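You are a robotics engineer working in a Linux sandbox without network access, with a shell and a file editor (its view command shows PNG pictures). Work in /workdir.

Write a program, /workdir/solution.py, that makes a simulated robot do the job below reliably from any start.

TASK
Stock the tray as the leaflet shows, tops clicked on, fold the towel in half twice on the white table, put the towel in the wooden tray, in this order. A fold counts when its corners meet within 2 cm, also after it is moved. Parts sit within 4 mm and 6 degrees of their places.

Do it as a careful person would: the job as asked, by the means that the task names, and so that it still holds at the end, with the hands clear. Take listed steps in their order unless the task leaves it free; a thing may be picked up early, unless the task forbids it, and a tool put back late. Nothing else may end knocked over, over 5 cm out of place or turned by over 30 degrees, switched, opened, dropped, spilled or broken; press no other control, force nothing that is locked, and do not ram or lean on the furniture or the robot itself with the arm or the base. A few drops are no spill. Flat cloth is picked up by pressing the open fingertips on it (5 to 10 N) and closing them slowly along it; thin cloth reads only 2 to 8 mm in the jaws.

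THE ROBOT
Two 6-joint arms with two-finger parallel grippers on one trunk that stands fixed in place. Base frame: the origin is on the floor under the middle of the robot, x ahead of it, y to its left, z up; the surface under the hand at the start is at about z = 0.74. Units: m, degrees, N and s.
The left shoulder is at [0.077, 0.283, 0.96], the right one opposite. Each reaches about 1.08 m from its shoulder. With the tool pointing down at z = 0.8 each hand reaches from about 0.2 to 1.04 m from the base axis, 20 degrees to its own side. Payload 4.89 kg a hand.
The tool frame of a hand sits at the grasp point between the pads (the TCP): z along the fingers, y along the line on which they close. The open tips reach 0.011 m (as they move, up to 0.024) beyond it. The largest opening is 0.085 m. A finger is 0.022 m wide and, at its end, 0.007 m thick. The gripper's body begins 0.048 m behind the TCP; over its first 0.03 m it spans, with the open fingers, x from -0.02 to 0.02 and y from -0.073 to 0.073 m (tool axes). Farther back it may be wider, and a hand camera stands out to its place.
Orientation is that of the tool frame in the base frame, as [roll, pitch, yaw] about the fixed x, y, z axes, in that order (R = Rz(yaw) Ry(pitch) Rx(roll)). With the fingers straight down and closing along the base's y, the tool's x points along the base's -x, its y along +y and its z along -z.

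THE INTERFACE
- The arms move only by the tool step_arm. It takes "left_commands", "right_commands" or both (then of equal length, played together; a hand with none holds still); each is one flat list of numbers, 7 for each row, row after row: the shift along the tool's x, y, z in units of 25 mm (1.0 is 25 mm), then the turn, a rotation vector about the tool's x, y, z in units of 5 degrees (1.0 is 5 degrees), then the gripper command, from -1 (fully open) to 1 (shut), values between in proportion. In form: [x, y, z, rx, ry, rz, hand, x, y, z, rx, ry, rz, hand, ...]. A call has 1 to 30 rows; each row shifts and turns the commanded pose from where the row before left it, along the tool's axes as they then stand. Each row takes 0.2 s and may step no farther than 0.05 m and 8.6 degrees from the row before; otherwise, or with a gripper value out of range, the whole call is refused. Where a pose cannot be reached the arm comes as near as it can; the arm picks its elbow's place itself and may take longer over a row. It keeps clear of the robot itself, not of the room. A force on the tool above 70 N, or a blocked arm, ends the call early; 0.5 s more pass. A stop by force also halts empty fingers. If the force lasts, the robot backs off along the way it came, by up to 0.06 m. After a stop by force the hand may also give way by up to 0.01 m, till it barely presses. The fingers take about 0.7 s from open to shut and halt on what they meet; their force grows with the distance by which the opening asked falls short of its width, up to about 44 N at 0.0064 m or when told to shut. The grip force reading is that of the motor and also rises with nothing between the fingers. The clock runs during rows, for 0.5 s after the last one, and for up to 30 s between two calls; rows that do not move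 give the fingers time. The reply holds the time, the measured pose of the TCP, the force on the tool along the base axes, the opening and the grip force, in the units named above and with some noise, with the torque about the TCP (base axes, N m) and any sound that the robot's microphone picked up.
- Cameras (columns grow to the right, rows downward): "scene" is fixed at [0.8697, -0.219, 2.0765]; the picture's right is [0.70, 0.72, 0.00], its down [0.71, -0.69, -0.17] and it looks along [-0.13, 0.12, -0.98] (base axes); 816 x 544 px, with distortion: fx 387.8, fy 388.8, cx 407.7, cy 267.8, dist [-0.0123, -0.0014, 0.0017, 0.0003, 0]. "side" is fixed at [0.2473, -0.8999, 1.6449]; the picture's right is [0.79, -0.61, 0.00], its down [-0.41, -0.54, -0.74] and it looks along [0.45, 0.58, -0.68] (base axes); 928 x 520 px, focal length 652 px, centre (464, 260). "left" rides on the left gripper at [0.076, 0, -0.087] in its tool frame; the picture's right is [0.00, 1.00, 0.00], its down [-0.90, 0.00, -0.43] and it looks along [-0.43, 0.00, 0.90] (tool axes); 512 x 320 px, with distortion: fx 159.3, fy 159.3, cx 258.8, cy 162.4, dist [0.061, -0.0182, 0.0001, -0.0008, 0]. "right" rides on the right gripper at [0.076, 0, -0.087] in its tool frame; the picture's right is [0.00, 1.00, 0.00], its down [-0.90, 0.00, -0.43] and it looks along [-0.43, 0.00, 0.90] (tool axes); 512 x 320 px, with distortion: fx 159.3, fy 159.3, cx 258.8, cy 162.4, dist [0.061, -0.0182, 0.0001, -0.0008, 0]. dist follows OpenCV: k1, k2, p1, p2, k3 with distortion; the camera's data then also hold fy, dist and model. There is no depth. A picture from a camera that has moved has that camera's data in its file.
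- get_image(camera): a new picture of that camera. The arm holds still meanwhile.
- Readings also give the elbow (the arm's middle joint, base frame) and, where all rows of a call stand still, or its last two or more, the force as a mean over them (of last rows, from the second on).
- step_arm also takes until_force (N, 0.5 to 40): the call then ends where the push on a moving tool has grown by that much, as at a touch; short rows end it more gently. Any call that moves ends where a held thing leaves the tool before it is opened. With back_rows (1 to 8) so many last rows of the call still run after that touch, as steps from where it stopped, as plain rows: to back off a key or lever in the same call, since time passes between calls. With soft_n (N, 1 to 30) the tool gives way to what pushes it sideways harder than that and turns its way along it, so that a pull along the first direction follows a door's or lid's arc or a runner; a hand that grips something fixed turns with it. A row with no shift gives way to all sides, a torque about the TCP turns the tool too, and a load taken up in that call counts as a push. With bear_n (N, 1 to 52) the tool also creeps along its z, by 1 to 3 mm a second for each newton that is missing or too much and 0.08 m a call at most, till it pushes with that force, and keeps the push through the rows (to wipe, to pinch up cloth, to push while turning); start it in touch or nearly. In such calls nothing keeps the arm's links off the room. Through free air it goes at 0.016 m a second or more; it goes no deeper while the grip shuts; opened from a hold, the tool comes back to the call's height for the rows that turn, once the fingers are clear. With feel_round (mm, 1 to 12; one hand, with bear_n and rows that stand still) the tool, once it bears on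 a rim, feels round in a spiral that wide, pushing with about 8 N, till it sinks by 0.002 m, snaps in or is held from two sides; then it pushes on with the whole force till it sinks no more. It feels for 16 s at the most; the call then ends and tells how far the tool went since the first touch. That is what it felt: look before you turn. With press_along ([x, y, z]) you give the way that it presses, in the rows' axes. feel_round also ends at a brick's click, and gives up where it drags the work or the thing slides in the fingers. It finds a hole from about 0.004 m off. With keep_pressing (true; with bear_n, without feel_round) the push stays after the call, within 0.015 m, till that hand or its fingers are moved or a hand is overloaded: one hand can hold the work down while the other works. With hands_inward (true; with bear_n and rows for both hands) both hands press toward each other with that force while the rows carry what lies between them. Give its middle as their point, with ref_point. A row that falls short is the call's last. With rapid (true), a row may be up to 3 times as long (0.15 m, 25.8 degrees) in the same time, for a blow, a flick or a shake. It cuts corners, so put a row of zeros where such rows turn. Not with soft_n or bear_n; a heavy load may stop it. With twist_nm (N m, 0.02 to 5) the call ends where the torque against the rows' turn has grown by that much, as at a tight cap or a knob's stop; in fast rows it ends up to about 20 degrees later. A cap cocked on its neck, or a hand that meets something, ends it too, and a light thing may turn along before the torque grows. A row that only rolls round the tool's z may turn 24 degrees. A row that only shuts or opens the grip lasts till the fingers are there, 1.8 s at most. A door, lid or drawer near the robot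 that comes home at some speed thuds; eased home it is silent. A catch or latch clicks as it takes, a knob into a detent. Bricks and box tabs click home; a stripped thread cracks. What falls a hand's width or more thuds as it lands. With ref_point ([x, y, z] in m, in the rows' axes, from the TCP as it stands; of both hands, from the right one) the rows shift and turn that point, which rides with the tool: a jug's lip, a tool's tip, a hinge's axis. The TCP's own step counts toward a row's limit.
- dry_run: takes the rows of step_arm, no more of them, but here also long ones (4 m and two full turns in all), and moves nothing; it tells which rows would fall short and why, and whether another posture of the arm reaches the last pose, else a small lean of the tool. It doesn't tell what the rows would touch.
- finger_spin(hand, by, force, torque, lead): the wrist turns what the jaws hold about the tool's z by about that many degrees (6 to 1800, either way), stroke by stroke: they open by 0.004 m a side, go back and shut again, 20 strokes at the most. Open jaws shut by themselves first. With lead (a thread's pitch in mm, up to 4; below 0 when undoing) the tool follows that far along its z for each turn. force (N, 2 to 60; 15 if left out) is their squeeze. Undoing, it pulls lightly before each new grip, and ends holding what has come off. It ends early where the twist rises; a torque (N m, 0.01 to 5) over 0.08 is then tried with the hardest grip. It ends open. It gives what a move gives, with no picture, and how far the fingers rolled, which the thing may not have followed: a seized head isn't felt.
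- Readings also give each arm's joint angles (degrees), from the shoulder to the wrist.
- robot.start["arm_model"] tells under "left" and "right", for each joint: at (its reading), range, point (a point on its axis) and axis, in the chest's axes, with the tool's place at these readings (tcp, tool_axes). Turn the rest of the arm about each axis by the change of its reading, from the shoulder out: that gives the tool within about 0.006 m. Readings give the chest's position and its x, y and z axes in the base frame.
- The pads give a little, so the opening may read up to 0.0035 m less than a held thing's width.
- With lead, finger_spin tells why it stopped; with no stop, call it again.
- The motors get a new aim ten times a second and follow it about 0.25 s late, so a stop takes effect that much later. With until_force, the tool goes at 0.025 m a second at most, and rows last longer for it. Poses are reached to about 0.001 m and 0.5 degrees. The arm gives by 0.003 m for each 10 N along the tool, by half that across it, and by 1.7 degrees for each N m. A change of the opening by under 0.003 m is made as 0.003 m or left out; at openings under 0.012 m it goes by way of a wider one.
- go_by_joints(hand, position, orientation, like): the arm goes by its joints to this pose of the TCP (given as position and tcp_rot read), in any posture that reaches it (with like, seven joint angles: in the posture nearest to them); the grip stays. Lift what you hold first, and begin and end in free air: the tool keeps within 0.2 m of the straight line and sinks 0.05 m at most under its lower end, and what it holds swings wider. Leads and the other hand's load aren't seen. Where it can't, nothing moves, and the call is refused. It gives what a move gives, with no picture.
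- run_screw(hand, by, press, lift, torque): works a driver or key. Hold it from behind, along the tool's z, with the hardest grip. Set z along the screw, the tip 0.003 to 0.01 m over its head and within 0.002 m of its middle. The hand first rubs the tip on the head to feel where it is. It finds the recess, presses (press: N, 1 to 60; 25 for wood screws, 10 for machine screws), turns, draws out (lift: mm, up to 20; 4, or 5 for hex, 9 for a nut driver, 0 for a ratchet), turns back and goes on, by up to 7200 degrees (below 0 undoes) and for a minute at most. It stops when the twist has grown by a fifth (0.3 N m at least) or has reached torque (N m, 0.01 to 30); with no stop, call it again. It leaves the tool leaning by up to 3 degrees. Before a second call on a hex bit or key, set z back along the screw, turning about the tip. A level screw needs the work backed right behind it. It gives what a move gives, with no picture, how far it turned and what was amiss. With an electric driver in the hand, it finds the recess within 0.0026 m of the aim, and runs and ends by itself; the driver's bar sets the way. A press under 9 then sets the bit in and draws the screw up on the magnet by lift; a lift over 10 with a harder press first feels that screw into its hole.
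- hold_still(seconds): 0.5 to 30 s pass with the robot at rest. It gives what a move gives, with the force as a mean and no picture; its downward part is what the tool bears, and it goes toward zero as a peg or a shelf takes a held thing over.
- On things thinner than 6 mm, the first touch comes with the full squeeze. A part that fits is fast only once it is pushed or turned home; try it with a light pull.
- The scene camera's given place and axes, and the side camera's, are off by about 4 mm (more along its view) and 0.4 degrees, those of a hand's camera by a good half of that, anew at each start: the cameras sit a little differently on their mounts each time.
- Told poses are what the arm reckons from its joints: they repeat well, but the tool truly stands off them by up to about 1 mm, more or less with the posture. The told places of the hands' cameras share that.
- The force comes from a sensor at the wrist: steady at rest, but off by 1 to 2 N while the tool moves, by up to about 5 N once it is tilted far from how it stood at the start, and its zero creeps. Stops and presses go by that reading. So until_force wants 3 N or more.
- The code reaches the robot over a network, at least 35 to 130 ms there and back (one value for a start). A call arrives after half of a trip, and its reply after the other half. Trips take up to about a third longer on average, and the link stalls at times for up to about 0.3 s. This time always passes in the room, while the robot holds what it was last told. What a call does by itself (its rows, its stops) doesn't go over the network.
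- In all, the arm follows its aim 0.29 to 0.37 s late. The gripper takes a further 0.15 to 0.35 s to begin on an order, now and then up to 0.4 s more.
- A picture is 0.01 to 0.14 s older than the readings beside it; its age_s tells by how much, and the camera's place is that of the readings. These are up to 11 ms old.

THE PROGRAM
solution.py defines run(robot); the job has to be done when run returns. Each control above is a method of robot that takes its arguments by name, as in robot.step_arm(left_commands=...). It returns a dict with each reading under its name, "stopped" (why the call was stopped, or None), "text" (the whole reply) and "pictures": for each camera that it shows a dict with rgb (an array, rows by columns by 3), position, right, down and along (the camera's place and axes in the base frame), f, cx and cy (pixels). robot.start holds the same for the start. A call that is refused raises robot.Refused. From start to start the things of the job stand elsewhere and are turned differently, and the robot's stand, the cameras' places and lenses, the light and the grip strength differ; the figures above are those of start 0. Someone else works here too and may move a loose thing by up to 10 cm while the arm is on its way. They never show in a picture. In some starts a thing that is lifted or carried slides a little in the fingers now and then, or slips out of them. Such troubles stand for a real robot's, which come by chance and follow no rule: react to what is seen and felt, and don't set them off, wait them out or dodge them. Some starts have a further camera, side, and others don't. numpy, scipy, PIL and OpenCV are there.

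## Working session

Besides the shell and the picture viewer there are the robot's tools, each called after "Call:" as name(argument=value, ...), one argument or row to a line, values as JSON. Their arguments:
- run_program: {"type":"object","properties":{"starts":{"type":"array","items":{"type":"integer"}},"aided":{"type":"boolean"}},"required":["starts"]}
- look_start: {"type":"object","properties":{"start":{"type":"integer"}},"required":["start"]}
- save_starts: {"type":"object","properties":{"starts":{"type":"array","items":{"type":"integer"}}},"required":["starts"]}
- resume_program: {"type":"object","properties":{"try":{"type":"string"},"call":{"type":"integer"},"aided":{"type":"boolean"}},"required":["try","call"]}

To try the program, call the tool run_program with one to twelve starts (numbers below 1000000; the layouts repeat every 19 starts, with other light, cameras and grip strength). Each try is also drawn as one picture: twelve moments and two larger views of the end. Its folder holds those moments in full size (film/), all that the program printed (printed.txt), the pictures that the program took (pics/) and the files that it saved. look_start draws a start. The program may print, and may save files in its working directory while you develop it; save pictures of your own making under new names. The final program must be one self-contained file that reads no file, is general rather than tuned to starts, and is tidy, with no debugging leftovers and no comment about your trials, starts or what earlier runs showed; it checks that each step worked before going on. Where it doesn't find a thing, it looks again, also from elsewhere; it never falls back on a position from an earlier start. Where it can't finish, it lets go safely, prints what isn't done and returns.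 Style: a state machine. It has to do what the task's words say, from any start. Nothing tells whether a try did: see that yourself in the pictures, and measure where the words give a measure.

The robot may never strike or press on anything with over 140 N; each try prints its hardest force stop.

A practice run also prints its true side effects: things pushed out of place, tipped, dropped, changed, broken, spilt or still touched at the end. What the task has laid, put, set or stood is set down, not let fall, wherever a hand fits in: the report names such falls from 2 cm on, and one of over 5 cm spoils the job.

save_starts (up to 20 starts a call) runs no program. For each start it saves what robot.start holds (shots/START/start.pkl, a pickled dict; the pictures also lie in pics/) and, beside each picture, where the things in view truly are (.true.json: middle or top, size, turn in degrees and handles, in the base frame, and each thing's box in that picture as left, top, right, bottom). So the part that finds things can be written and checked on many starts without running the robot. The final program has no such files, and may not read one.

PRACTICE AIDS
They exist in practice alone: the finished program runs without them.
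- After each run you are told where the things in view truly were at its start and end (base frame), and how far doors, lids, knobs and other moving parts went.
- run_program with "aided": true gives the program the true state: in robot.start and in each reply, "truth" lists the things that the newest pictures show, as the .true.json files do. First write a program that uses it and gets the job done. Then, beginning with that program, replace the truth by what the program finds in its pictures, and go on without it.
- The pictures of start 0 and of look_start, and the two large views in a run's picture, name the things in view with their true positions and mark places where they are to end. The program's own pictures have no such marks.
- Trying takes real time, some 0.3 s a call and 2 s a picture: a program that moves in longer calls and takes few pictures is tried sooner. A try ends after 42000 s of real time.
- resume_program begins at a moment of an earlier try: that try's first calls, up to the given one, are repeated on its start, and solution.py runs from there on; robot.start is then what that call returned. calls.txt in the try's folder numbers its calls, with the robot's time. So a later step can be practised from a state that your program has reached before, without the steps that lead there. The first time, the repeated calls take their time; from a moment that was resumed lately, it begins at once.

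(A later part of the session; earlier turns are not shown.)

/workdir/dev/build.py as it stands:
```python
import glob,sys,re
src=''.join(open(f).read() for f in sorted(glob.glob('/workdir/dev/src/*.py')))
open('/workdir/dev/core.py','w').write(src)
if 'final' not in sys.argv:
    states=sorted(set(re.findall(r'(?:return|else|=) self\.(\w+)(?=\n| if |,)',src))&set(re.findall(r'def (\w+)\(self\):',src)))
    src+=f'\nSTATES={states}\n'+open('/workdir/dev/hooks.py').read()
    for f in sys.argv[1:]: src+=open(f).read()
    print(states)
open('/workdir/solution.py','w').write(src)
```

```bash
cd /workdir; cat runs/006_start2/log.txt | cut -c1-260 | sed -n '1,200p' | grep -v "view "
```

```text
[4|0|c1]     step_arm 10  L [330.3, 449.4, 1150.0] F[0.2, -0.3, -0.1] w85.1 R [329.6, -499.8, 1150.6] F[0.0, 0.2, -0.1] w85.1 
[7|3|c2] STATE calibrate [('oil', 0)]
[14|3|c4]     step_arm 16  L [634.7, 390.5, 959.9] F[-0.3, -0.4, 0.5] w85.1 R [756.0, -368.7, 889.2] F[0.1, 0.1, -0.1] w85.1 
[19|8|c7]     step_arm 6  L [815.1, 388.3, 959.7] F[-0.1, -0.2, -0.2] w85.1 R [725.1, -366.7, 880.1] F[1.8, 0.7, -0.6] w85.1 
[25|11|c10]     step_arm 12  L [964.7, 351.0, 960.9] F[-0.8, -0.2, 0.3] w85.1 R [735.2, -345.6, 899.6] F[-0.2, 0.1, 0.1] w85.1 
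[33|14|c13]     step_arm 21  L [966.1, 150.2, 959.6] F[-1.2, -1.2, 0.6] w85.1 R [734.9, -385.5, 900.2] F[-0.2, 0.3, 0.1] w85.1 
[41|19|c16]     step_arm 16  L [814.3, 129.8, 960.7] F[0.5, -0.2, -0.2] w85.1 R [615.2, -520.4, 1000.4] F[-0.2, 0.4, 0.1] w85.1 
[44|23|c18]     step_arm 5  L [634.8, 130.3, 959.5] F[0.5, -0.9, 0.2] w85.1 R [614.8, -519.6, 1000.4] F[-0.2, 0.2, 0.2] w85.1 
[48|25|c20]     step_arm 7  L [666.5, -149.1, 961.0] F[0.2, -0.2, 0.7] w85.1 R [615.2, -520.7, 999.6] F[-0.2, 0.3, -0.2] w85.1 
[57|28|c21]   inventory [('oil', [556.0, 452.2], 0.52), ('vinegar', [920.4, 374.1], 0.75), ('pepper', [857.8, 110.1], 0.86), ('top', [758.3, 391.2], 0.5), ('top', [908.3, 178.7], 0.45), ('salt', [589.0, 198.4], 0.48), ('pourer', [521.7, 148.8], 0.6), ('pourer'
[57|28|c21] STATE choose [('oil', 0)]
[57|28|c21] STATE fetch [('oil', 0)]
[69|28|c22]     step_arm 15  L [610.1, 402.2, 845.5] F[0.1, -0.5, 0.6] w60.5 
[70|39|c23]   examine left oil True [556.6, 452.6, 740.0] dir 0 score 0.62 err [1.6, 0.6, 0.0] tilt 0
[74|39|c24]     step_arm 9  L [554.6, 451.3, 880.9] F[-0.1, -0.9, 0.5] w57.3 
[80|42|c25]     step_arm 17 {'until_force': 6} L [555.3, 451.2, 809.6] F[-0.1, -0.6, 1.0] w57.3 
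[84|47|c26]     step_arm 1  L [555.6, 451.4, 808.7] F[-0.2, -0.9, 1.3] w42.1 
[84|49|c26] STATE hand_over [('oil', 0)]
[96|49|c27]     step_arm 24  L [554.6, -141.6, 822.5] F[-0.2, -0.7, -0.5] w42.1 
[99|54|c28]     step_arm 3 {'until_force': 5} L [554.0, -139.3, 812.8] F[-0.2, -0.7, -0.6] w42.1 
[103|56|c29]     step_arm 6 {'until_force': 4} L [554.9, -140.2, 808.6] F[-1.1, -0.9, 0.7] w42.1 
[103|57|c29]   lower -0.1
[106|57|c30]     step_arm 2  L [555.1, -140.1, 808.7] F[-0.6, -0.3, 0.8] w58.0 
[106|59|c30] STATE pick [('oil', 0)]
[111|59|c31]     step_arm 16  L [613.9, 350.7, 1000.0] F[0.0, -0.6, 0.0] w58.0 
[116|63|c32]     step_arm 17  R [575.6, -66.4, 845.3] F[-0.3, 0.1, 0.2] w60.0 
[117|67|c33]   examine right oil True [555.4, -139.3, 740.0] dir 0 score 0.66 err [0.4, 0.7, -0.0] tilt 0
[120|67|c34]     step_arm 4  R [556.2, -139.9, 882.3] F[-0.4, 0.8, 0.1] w57.3 
[125|69|c35]     step_arm 17 {'until_force': 6} R [554.9, -139.1, 807.4] F[-0.3, 0.0, 0.3] w57.3 
[129|73|c36]     step_arm 1  R [554.9, -139.0, 807.6] F[-0.5, 0.6, 0.1] w42.1 
[129|75|c36] STATE fit [('oil', 0)]
[137|75|c37]     step_arm 10  R [772.0, -266.5, 848.9] F[-0.7, 0.2, -1.7] w41.6 
[138|78|c38]   in_hand oil d [4.4, -0.0, -0.8] tilt -0.3 score 0.70 held err [1.0, -0.6, 4.3] tilt 0 seen err [1.0, -5.3, 5.1] tilt 0
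[141|78|c39]     step_arm 3  R [772.0, -266.1, 837.8] F[-0.4, 0.3, -1.4] w41.6 
[146|79|c40]     step_arm 5 {'until_force': 5} R [772.7, -265.7, 817.6] F[-0.3, -0.2, -1.4] w41.6 
[150|81|c41]     step_arm 6 {'until_force': 4} R [772.6, -265.7, 817.6] F[0.0, 0.1, 0.0] w41.6 
[150|82|c41]   lower 4.0
[155|82|c42]     step_arm 2  R [772.6, -265.7, 817.6] F[-0.1, 0.1, -0.1] w58.0 
[155|84|c42] STATE check [('oil', 0)]
[157|84|c43]     step_arm 1  R [772.4, -265.8, 851.8] F[-0.4, 0.4, -0.6] w58.0 
[159|85|c44]     step_arm 3  R [772.0, -190.3, 852.2] F[-0.1, -0.2, -0.2] w60.7 
[160|86|c45]   examine right oil True [771.7, -266.1, 746.0] dir 0 score 0.46 err [-0.3, -0.1, 0.0] tilt 0
[160|86|c45] STATE choose [('vinegar', 1)]
[160|86|c45] STATE fetch [('vinegar', 1)]
[160|86|c45] TROUBLE in examine no clear way for the left hand
[160|86|c45] TROUBLE in fetch no clear way for the left hand
[160|86|c45] STATE survey [('vinegar', 1)]
[162|86|c46]     step_arm 3  L [635.2, 389.8, 960.2] F[0.1, -0.2, 0.6] w84.9 
[167|88|c48]     step_arm 5  L [815.2, 390.2, 959.5] F[-0.2, -0.7, 0.1] w84.9 
[171|91|c50]     step_arm 5  L [964.9, 349.2, 960.1] F[-0.9, -0.3, -0.2] w84.9 
[179|93|c52]     step_arm 18  R [616.0, -520.6, 999.6] F[-0.2, 0.2, -0.1] w60.7 
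[181|97|c53]     step_arm 6  L [965.5, 150.0, 959.3] F[-0.7, 0.1, 0.6] w84.9 
[185|99|c55]     step_arm 5  L [815.7, 130.8, 960.4] F[0.4, 0.3, 0.0] w84.9 
[189|101|c57]     step_arm 5  L [635.7, 128.8, 959.8] F[-0.4, -0.2, 0.4] w84.9 
[193|104|c59]     step_arm 7  L [666.1, -149.8, 958.3] F[-0.1, -0.8, 0.5] w84.9 
[199|106|c60]   inventory [('vinegar', [920.6, 374.1], 0.74), ('pepper', [857.5, 110.7], 0.84), ('top', [758.1, 391.2], 0.5), ('top', [908.2, 178.8], 0.45), ('salt', [589.0, 198.5], 0.47), ('pourer', [521.3, 148.3], 0.61), ('pourer', [707.8, 298.8], 0.58)] tra
[199|106|c60] STATE choose [('vinegar', 1)]
[199|106|c60] STATE fetch [('vinegar', 1)]
[213|106|c61]     step_arm 15  L [929.4, 298.4, 845.3] F[0.0, -0.4, 0.4] w60.0 
[214|114|c62]   examine left vinegar True [921.3, 373.0, 740.0] dir 0 score 0.60 err [1.3, -1.0, 0.0] tilt 0
[219|114|c63]     step_arm 12  L [921.2, 372.5, 882.1] F[-0.5, -0.8, -0.2] w56.8 
[224|118|c64]     step_arm 17 {'until_force': 6} L [921.5, 373.0, 807.2] F[-0.1, -0.4, 0.6] w56.8 
[229|122|c65]     step_arm 1  L [921.6, 373.0, 807.3] F[-0.2, -0.2, 0.7] w42.1 
[229|124|c65] STATE hand_over [('vinegar', 1)]
[246|124|c66]     step_arm 25  L [555.6, -140.7, 816.8] F[-0.5, -0.4, -1.1] w42.1 
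[250|130|c67]     step_arm 2 {'until_force': 5} L [555.8, -139.5, 811.9] F[-0.5, -0.5, -0.6] w42.1 
[254|131|c68]     step_arm 6 {'until_force': 4} L [555.4, -139.9, 807.1] F[0.1, -0.5, 1.1] w42.1 
[254|133|c68]   lower -0.2
[259|133|c69]     step_arm 2  L [555.4, -139.9, 807.1] F[0.3, -0.2, 1.4] w58.0 
[259|135|c69] STATE pick [('vinegar', 1)]
[265|135|c70]     step_arm 16  L [613.9, 350.1, 1001.5] F[-0.4, -1.0, 0.2] w58.0 
[272|139|c71]     step_arm 17  R [574.6, -66.4, 845.8] F[0.2, 0.3, 0.2] w60.7 
[273|143|c72]   examine right vinegar True [554.3, -139.5, 740.0] dir 0 score 0.65 err [0.3, 0.5, 0.0] tilt 0
[275|143|c73]     step_arm 4  R [554.4, -140.4, 882.0] F[0.0, 0.6, -0.1] w58.0 
[282|145|c74]     step_arm 17 {'until_force': 6} R [554.4, -140.1, 806.5] F[0.0, 0.6, -0.2] w58.0 
[287|149|c75]     step_arm 1  R [554.4, -140.2, 806.6] F[-0.4, 0.5, -0.1] w42.1 
[287|151|c75] STATE fit [('vinegar', 1)]
[297|151|c76]     step_arm 14  R [771.9, -332.7, 848.4] F[0.0, 0.2, -1.4] w42.1 
[298|155|c77]   in_hand vinegar d [7.6, -0.0, -4.6] tilt 1.0 score 0.62 held err [0.9, -0.1, -0.2] tilt 0 seen err [0.8, -6.7, 4.3] tilt 0
[302|155|c78]     step_arm 3  R [772.0, -332.5, 836.3] F[-0.1, 0.4, -1.5] w42.1 
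[306|156|c79]     step_arm 5 {'until_force': 5} R [772.4, -332.5, 817.1] F[-0.2, 0.6, -1.0] w42.1 
[312|158|c80]     step_arm 6 {'until_force': 4} R [772.4, -333.1, 812.5] F[-0.1, 0.4, 0.5] w42.1 
[312|160|c80]   lower -0.1
[316|160|c81]     step_arm 2  R [772.4, -333.1, 812.6] F[-0.1, 0.1, 0.3] w58.0 
[316|162|c81] STATE check [('vinegar', 1)]
[318|162|c82]     step_arm 1  R [771.9, -333.1, 851.7] F[-0.3, 0.5, -0.6] w58.0 
[320|163|c83]     step_arm 3  R [771.8, -255.9, 851.5] F[-0.2, 0.2, -0.2] w61.2 
[321|164|c84]   examine right vinegar True [771.4, -332.6, 746.0] dir 0 score 0.53 err [0.4, -0.6, 0.0] tilt 0
[321|164|c84] STATE choose [('pourer', 0)]
[321|164|c84] STATE fetch [('pourer', 0)]
[329|164|c85]     step_arm 18  L [493.7, 215.2, 789.2] F[-0.4, 0.1, 1.0] w61.2 
[330|169|c86]   examine left pourer True [520.1, 148.8, 752.1] dir -148 score 0.58 err [-0.9, 1.0, 0.3] tilt 94
[336|169|c87]     step_arm 10  L [506.8, 140.2, 802.6] F[-0.4, 0.4, 0.2] w40.0 
[341|172|c88]     step_arm 9 {'until_force': 6} L [506.4, 140.1, 766.7] F[0.1, -0.2, 0.7] w40.0 
[344|174|c89]     step_arm 1  L [506.4, 140.2, 766.6] F[-0.1, -0.6, 0.9] w22.8 
[344|176|c89] STATE hand_over [('pourer', 0)]
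[356|176|c90]     step_arm 18  R [617.0, -520.4, 1000.2] F[0.4, 0.8, -0.2] w61.2 
[366|180|c91]     step_arm 15  L [553.8, -140.1, 777.3] F[-0.4, -0.1, 0.8] w22.8 
[368|184|c92]     step_arm 2 {'until_force': 5} L [555.5, -140.7, 771.0] F[-0.9, 0.0, 0.2] w22.8 
[373|185|c93]     step_arm 6 {'until_force': 4} L [555.5, -140.7, 766.7] F[-0.5, -0.2, 1.2] w22.8 
[373|187|c93]   lower 0.1
[377|187|c94]     step_arm 2  L [555.5, -140.7, 766.7] F[-0.5, -0.1, 0.8] w38.9 
[377|188|c94] STATE pick [('pourer', 0)]
[384|188|c95]     step_arm 18  L [614.8, 350.8, 999.9] F[-0.7, -0.8, 0.5] w38.9 
[390|193|c96]     step_arm 14  R [628.4, -154.1, 788.6] F[0.0, 0.2, 0.0] w61.2 
[390|196|c97]   examine right pourer True [552.0, -123.6, 752.1] dir -71 score 0.57 err [1.3, 0.8, 0.3] tilt 94
[396|196|c98]     step_arm 10  R [567.2, -169.0, 803.5] F[-0.5, -0.2, -0.8] w25.3 
[399|199|c99]     step_arm 9 {'until_force': 6} R [567.1, -168.2, 766.0] F[-0.7, -0.8, -0.7] w25.3 
[403|202|c100]     step_arm 1  R [567.1, -168.3, 766.0] F[-0.5, -0.4, -0.5] w7.6 
[403|203|c100] STATE fit [('pourer', 0)]
[417|203|c101]     step_arm 25  R [754.0, -266.0, 913.2] F[1.8, 1.6, -1.3] w7.6 
[417|209|c102]   in_hand pourer d [-2.9, -0.0, 4.0] tilt 2.3 score 0.61 held err [1.1, -0.2, 0.1] tilt 0 seen err [7.1, -0.3, -0.4] tilt 0
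[422|209|c103]     step_arm 3  R [754.5, -266.2, 899.3] F[2.2, 1.5, -1.1] w7.1 
[427|211|c104]     step_arm 3 {'until_force': 5} R [754.9, -266.1, 886.1] F[2.3, 1.5, -1.1] w7.1 
[433|212|c105]     step_arm 6 {'until_force': 4} R [754.8, -265.9, 884.4] F[3.2, 1.1, 0.5] w7.1 
[433|214|c105]   lower 2.3
[441|214|c106]     step_arm 10 {'bear_n': 25} R [755.1, -265.8, 881.3] F[2.0, 2.1, 24.2] w7.6 
[447|216|c107]     step_arm 2  R [755.4, -266.2, 880.9] F[2.3, 1.6, -1.2] w23.9 ['heard: snap']
[447|218|c107] STATE check [('pourer', 0)]
[447|218|c107] STATE choose [('pourer', 1)]
[447|218|c107] STATE pick [('pourer', 1)]
[449|218|c108]     step_arm 1  R [755.8, -265.8, 907.4] F[2.3, 1.2, -1.4] w23.9 
[456|220|c109]     step_arm 19  R [689.4, 325.5, 921.4] F[8.1, -46.4, -4.3] w60.0 ['right hand out of reach, approached as far as the arm can: row 15 (row 15: the arm would meet the other arm; short by 0.024 m and 5.0 degrees)']
[456|223|c109] TROUBLE in examine a hand did not get where it should (None)
[456|223|c109] TROUBLE in pick a hand did not get where it should (None)
[456|223|c109] STATE survey [('pourer', 1)]
[458|223|c110]     step_arm 21  R [688.6, 325.8, 927.1] F[10.6, -45.9, -16.0] w60.0 ['right hand out of reach, approached as far as the arm can: row 1 (row 1: the arm would meet the other arm; short by 0.037 m and 0.0 degrees)']
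[458|224|c110] TROUBLE in survey a hand did not get where it should (None)
```

```bash
cd /workdir; for s in 0 5 11; do echo == $s; grep -v -E "step_arm|view " runs/006_start$s/log.txt | cut -c1-200 | grep -v STATE; done
```

```text
== 0
[61|26|c21]   inventory [('oil', [551.6, 447.3], 0.76), ('vinegar', [772.2, 437.9], 0.72), ('pepper', [478.3, 447.8], 0.85), ('top', [728.7, 231.4], 0.69), ('top', [838.7, 214.8], 0.61), ('salt', [510
[78|37|c23]   examine left oil True [552.5, 447.9, 740.0] dir 0 score 0.66 err [-0.5, 1.9, 0.0] tilt 0
[119|54|c30]   lower 0.2
[137|64|c34]   examine right oil True [452.8, -139.0, 740.0] dir 0 score 0.67 err [-0.2, 1.0, 0.0] tilt 0
[159|74|c39]   in_hand oil d [9.0, -0.0, -7.6] tilt 0.3 score 0.62 held err [-0.5, 0.6, -0.3] tilt 0 seen err [-0.5, -8.0, 7.4] tilt 0
[171|79|c42]   lower -0.1
[179|83|c46]   examine right oil True [670.3, -266.3, 746.0] dir 0 score 0.43 err [-0.7, 0.7, 0.0] tilt 0
[188|87|c48]   examine left vinegar True [772.8, 438.1, 740.0] dir 0 score 0.64 err [-0.2, 2.1, 0.0] tilt 0
[234|108|c55]   lower -0.1
[253|118|c59]   examine right vinegar True [452.6, -139.7, 740.0] dir 0 score 0.66 err [-0.4, 0.3, 0.0] tilt 0
[281|129|c64]   in_hand vinegar d [16.9, 0.0, -6.9] tilt 6.3 score 0.49 held err [0.2, -0.2, -0.2] tilt 0 seen err [0.1, -11.5, 6.4] tilt 0
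[298|134|c67]   lower -0.0
[308|138|c71]   examine right vinegar True [669.5, -331.3, 746.0] dir 0 score 0.55 err [-0.5, 0.7, 0.0] tilt 0
[323|146|c74]   examine right pourer True [787.9, 337.8, 752.1] dir -159 score 0.55 err [-0.3, -0.5, 0.3] tilt 94
[323|146|c74] TROUBLE in pick no clear way for the right hand
[323|146|c74] TROUBLE in survey no clear way for the right hand
[323|146|c74] TROUBLE in survey no clear way for the right hand
== 5
[60|28|c21] TROUBLE in examine no clear way for the left hand
[60|28|c21] TROUBLE in inventory no clear way for the left hand
[60|28|c21] TROUBLE in calibrate no clear way for the left hand
[105|51|c36] TROUBLE in examine no clear way for the left hand
[105|51|c36] TROUBLE in inventory no clear way for the left hand
[105|51|c36] TROUBLE in survey no clear way for the left hand
[143|71|c50] TROUBLE in examine no clear way for the left hand
[143|71|c50] TROUBLE in inventory no clear way for the left hand
[143|71|c50] TROUBLE in survey no clear way for the left hand
== 11
[71|37|c23]   examine left salt True [600.6, 193.2, 740.0] dir 0 score 0.43 err [-0.4, 0.2, 0.0] tilt 0
[71|37|c23]   inventory [('oil', [589.0, -2.7], 0.72), ('vinegar', [715.7, 213.5], 0.72), ('pepper', [977.5, 245.2], 0.78), ('top', [803.1, 297.7], 0.49), ('top', [720.3, 304.9], 0.46), ('salt', [600.
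[83|44|c26]   examine right oil True [588.5, -1.8, 740.0] dir 0 score 0.59 err [-0.5, 0.2, 0.0] tilt 0
[110|56|c31]   in_hand oil d [2.7, 0.0, -4.4] tilt -1.3 score 0.65 held err [0.3, -0.1, -0.2] tilt 0 seen err [0.3, -4.0, 4.2] tilt 0
[124|61|c34]   lower -0.2
[131|65|c38]   examine right oil True [769.7, -316.9, 746.0] dir 0 score 0.43 err [-1.3, 0.1, 0.0] tilt 0
[135|68|c40]   examine left vinegar True [715.4, 213.9, 740.0] dir 0 score 0.62 err [-0.6, 0.9, 0.0] tilt 0
[181|88|c47]   lower 0.1
[197|98|c51]   examine right vinegar True [555.0, -190.0, 740.0] dir 0 score 0.60 err [-0.0, 0.0, 0.0] tilt 0
[224|110|c56]   in_hand vinegar d [9.9, 0.0, -5.0] tilt 2.7 score 0.63 held err [-0.3, 0.1, -0.2] tilt 0 seen err [-0.3, -7.4, 4.8] tilt 0
[237|115|c59]   lower 0.0
[247|120|c63]   examine right vinegar True [771.1, -382.4, 746.0] dir 0 score 0.45 err [0.1, -0.4, 0.0] tilt 0
[256|124|c65]   examine left pourer True [869.5, 275.7, 752.1] dir -58 score 0.47 err [1.4, -0.2, 0.3] tilt 94
[304|143|c72]   lower 0.0
[321|152|c76]   examine right pourer True [545.6, -176.7, 752.1] dir -58 score 0.57 err [0.5, 0.4, 0.3] tilt 94
[351|165|c81]   in_hand pourer d [-0.5, -0.0, -4.2] tilt -4.0 score 0.73 held err [-0.3, 0.5, 0.2] tilt 2 seen err [-4.9, 0.5, 3.3] tilt 2
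[364|169|c84]   lower 1.4
[387|178|c88]   examine left pourer True [604.9, 426.6, 752.1] dir -144 score 0.52 err [1.1, 0.2, 0.3] tilt 94
[437|197|c95]   lower -0.2
[443|199|c96] TROUBLE in examine no clear way for the left hand
[443|199|c96] TROUBLE in pick no clear way for the left hand
[443|199|c96] TROUBLE in survey no clear way for the left hand
[443|199|c96] TROUBLE in survey no clear way for the left hand
```

```bash
cd /workdir && wc -l dev/src/*.py dev/hooks.py dev/build.py && cat dev/src/a_geometry.py
```

```text
  224 dev/src/a_geometry.py
  242 dev/src/b_vision.py
  189 dev/src/c_parts.py
  101 dev/src/d_room.py
  115 dev/src/e_worker.py
  187 dev/src/f_stock.py
   16 dev/src/z_main.py
   68 dev/hooks.py
    9 dev/build.py
 1151 total
from collections import Counter
from dataclasses import dataclass

import cv2
import numpy as np
from scipy.optimize import least_squares
from scipy.spatial.transform import Rotation, Slerp

HANDS = ("left", "right")
SIDE = {"left": 1.0, "right": -1.0}
OTHER = {"left": "right", "right": "left"}
UP = np.array([0.0, 0.0, 1.0])
OPEN = 0.085
CAMERA = np.array([0.076, 0.0, -0.087])
CAMERA_AXES = np.array([[0.0, 1.0, 0.0], [-0.902, 0.0, -0.431], [-0.431, 0.0, 0.902]])
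MOUNT_SPREAD = np.array([0.003, 0.003, 0.006, 0.005, 0.005, 0.005])

TABLE, TABLE_Z = np.array([0.70, 1.20]), 0.74
TRAY, TRAY_TOP, TRAY_FLOOR = np.array([0.28, 0.284]), 0.766, 0.746
WELLS = np.array([[0.102, 0.066 * k, 0.0] for k in (1.5, 0.5, -0.5, -1.5)])
HOLDER = np.array([0.10, 0.044])


class Trouble(Exception):
    """A step did not turn out as it should."""


# ---------------------------------------------------------------- geometry

def unit(v):
    v = np.asarray(v, float)
    return v / (np.linalg.norm(v, axis=-1, keepdims=True) + 1e-12)


def heading(deg):
    return np.array([np.cos(np.radians(deg)), np.sin(np.radians(deg)), 0.0])


def bearing(v):
    return np.degrees(np.arctan2(v[1], v[0]))


def turn(axis, deg):
    return Rotation.from_rotvec(unit(axis) * np.radians(deg)).as_matrix()


def tool(yaw=0.0, pitch=0.0):
    """Fingers down and closing along y, swung forward by pitch, then turned by yaw."""
    return turn(UP, yaw) @ turn([0, 1, 0], -pitch) @ np.diag([-1.0, 1.0, -1.0])


def at(xy, z):
    return np.array([xy[0], xy[1], z], float)


def apart(a, b):
    """The level distance between two points."""
    return float(np.hypot(a[0] - b[0], a[1] - b[1]))


def raised(pose, by):
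    return pose[0] + by * UP, pose[1]


def angle_between(a, b):
    return np.degrees(np.arccos(np.clip((np.sum(a * b) - 1) / 2, -1, 1)))


def frame(axis):
    """A rotation whose z is the given axis."""
    z = unit(axis)
    x = unit(np.cross([0, 1, 0] if abs(z[1]) < 0.9 else [1, 0, 0], z))
    return np.c_[x, np.cross(z, x), z]


def circle(count):
    a = np.linspace(0, 2 * np.pi, count, endpoint=False)
    return np.c_[np.cos(a), np.sin(a), 0 * a]


def square(reach, step):
    a = np.arange(-reach, reach + step / 2, step)
    return np.stack(np.meshgrid(a, a, [0.0]), -1).reshape(-1, 3)


def ramp(value, low, high):
    return np.clip((value - low) / (high - low), 0, 1)


def effort(a, b):
    """The number of full-speed rows between two poses."""
    return max(np.linalg.norm(b[0] - a[0]) / 0.048, angle_between(a[1], b[1]) / 8.3)


def length(poses):
    return sum(effort(a, b) for a, b in zip(poses, poses[1:]))


def sweep(poses, count):
    """count poses, evenly spaced in effort, from just after the first pose to the last."""
    marks = np.cumsum([0.0] + [effort(a, b) + 1e-6 for a, b in zip(poses, poses[1:])])
    ts = np.minimum(np.linspace(0, marks[-1], count + 1)[1:], marks[-1])
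    places = np.array([np.interp(ts, marks, column) for column in np.array([p for p, _ in poses]).T]).T
    return list(zip(places, Slerp(marks, Rotation.from_matrix([R for _, R in poses]))(ts).as_matrix()))


# ---------------------------------------------------------------- the arms

def azimuth(hand, p):
    """The direction in which the arm lies when its hand hangs over p."""
    d = np.array(p[:2]) - [0.06, 0.42 * SIDE[hand]]
    return bearing(d) + SIDE[hand] * np.degrees(np.arcsin(0.134 / max(np.linalg.norm(d), 0.2)))


def posture(hand, pose, bend=16):
    """The wrist's roll and the places of the elbow and the wrist joints; None if the pose is out of easy reach."""
    (p, R), side = pose, SIDE[hand]
    base, flange = np.array([0.06, 0.42 * side, 0.96]), p - 0.242 * R[:, 2]
    out = heading(azimuth(hand, flange))
    across = np.array([-out[1], out[0], 0.0])
    if apart(flange, base) < 0.2 or abs(R[:, 2] @ across) > 0.95:
        return None
    link = unit(np.cross(R[:, 2], across))
    wrist = flange - 0.1 * link
    x, z = (wrist - base) @ out, wrist[2] - base[2]
    elbow = np.arccos(np.clip((x * x + z * z - 0.425 ** 2 - 0.392 ** 2) / (2 * 0.425 * 0.392), -1, 1))
    shoulder = np.arctan2(x, z) - np.arctan2(0.392 * np.sin(elbow), 0.425 + 0.392 * np.cos(elbow))
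    nod = np.degrees(shoulder + elbow + np.arctan2(link[2], link @ out))
    roll = np.degrees(np.arctan2(R[:, 1] @ link, -R[:, 0] @ link))
    if not (bend < np.degrees(elbow) < 148 and shoulder > -0.6 and -50 < nod < 255 and abs(roll) < 165):
        return None
    return roll, np.array([base + 0.425 * (np.sin(shoulder) * out + np.cos(shoulder) * UP),
                           wrist + 0.127 * side * across, wrist, flange])


def leaning(hand, p, yaw=None):
    """The pose at p with the fingers down, or leaning outward just enough to be reached."""
    out = azimuth(hand, p)
    for lean in range(0, 91, 3):
        pose = np.array(p, float), turn(heading(out - 90), lean) @ tool(out if yaw is None else yaw)
        if posture(hand, pose, 26):
            break
    return pose


def tip_reach(opening):
    """How far the fingertips stand beyond the tool's origin."""
    return 0.025 - 0.014 * (opening / OPEN) ** 2.4


def hand_spheres(opening):
    """The fingers (first 18), the gripper's body, its camera and the wrist, as x, y, z, radius in tool axes."""
    tip, half = tip_reach(opening), opening / 2
    finger = [(x, half + 0.004, tip - d, 0.0045) for x in (-0.0075, 0, 0.0075) for d in (0.0045, 0.012)]
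    finger += [(x, half + 0.006, tip - 0.022, 0.007) for x in (-0.005, 0.005)] + [(0, half + 0.009, tip - 0.035, 0.011)]
    knuckle = [(0, half + 0.014, tip - 0.049, 0.014), (0, 0.032 + 0.5 * half, -0.052, 0.02), (0, 0.045, -0.075, 0.022)]
    body = [(0, 0, -0.068, 0.021), (0, 0, -0.105, 0.042), (0, 0, -0.15, 0.045), (0, 0, -0.2, 0.05),
            (0.082, 0, -0.098, 0.028), (0.05, 0, -0.12, 0.015), (-0.048, 0, -0.13, 0.022)]
    return np.array([(x, s * y, z, r) for x, y, z, r in finger + knuckle for s in (-1, 1)] + body)


def carried(spheres, pose):
    return np.c_[spheres[:, :3] @ pose[1].T + pose[0], spheres[:, 3]]


class Rig:
    """Moves the hands through poses given in the base frame."""

    def __init__(self, robot):
        self.robot, self.reply = robot, robot.start
        self.opening = {hand: OPEN if self.width(hand) > 0.08 else 0.0 for hand in HANDS}
        self.clicks = 0

    def pose(self, hand):
        R = Rotation.from_euler("xyz", self.reply[hand + "_tcp_rot"], degrees=True).as_matrix()
        return np.array(self.reply[hand + "_position"], float), R

    def width(self, hand):
        return self.reply[hand + "_width"]

    def force(self, hand):
        return np.array(self.reply.get(hand + "_mean force", self.reply[hand + "_contact_force"]))

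    def play(self, paths, openings=None, **options):
        """Runs one pose a row for each hand in paths. Returns why it was stopped, or None."""
        rows, widths = {}, {}
        for hand, path in paths.items():
            widths[hand] = np.broadcast_to((openings or {}).get(hand, self.opening[hand]), len(path))
            rows[hand] = [[*R0.T @ (p - p0) / 0.025, *Rotation.from_matrix(R0.T @ R).as_rotvec(degrees=True) / 5,
                           np.clip(1 - 2 * w / OPEN, -1, 1)]
                          for (p0, R0), (p, R), w in zip([self.pose(hand)] + path, path, widths[hand])]
            self.opening[hand] = float(widths[hand][-1])
        for k in range(0, max(map(len, rows.values())), 30):
            commands = {hand + "_commands": np.ravel(r[k:k + 30]).tolist() for hand, r in rows.items()}
            self.reply = self.robot.step_arm(**commands, **options)
            self.clicks += any("heard" in line and "click" in line for line in self.reply["text"].splitlines())
            if self.reply["stopped"]:
                break
        return self.reply["stopped"]

    def move(self, goals, pace=1.0, openings=None, rest=0, **options):
        """goals: for each hand the poses to pass through. pace: the share of the top speed."""
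        ways = {hand: [self.pose(hand)] + list(poses) for hand, poses in goals.items()}
        count = int(max(map(length, ways.values())) / pace) + 1
        return self.play({hand: sweep(way, count) + way[-1:] * rest for hand, way in ways.items()}, openings, **options)

    def go(self, hand, *poses, opening=None, **options):
        return self.move({hand: poses}, openings=None if opening is None else {hand: opening}, **options)

    def shift(self, hand, by, **options):
        p, R = self.pose(hand)
        return self.go(hand, (p + by, R), **options)

    def grip(self, hand, opening, rows=1, **options):
        widths = np.linspace(min(self.width(hand), OPEN), opening, rows + 1)[1:]
        return self.play({hand: [self.pose(hand)] * rows}, {hand: widths}, **options)

    def press(self, hand, force, seconds, **options):
        """Bears straight down with this force."""
        pose = self.pose(hand)
        return self.play({hand: [pose] * round(seconds / 0.2)}, bear_n=force, press_along=(-pose[1][2]).tolist(), **options)

    def picture(self, camera):
        return self.robot.get_image(camera=camera)["pictures"][camera]
```

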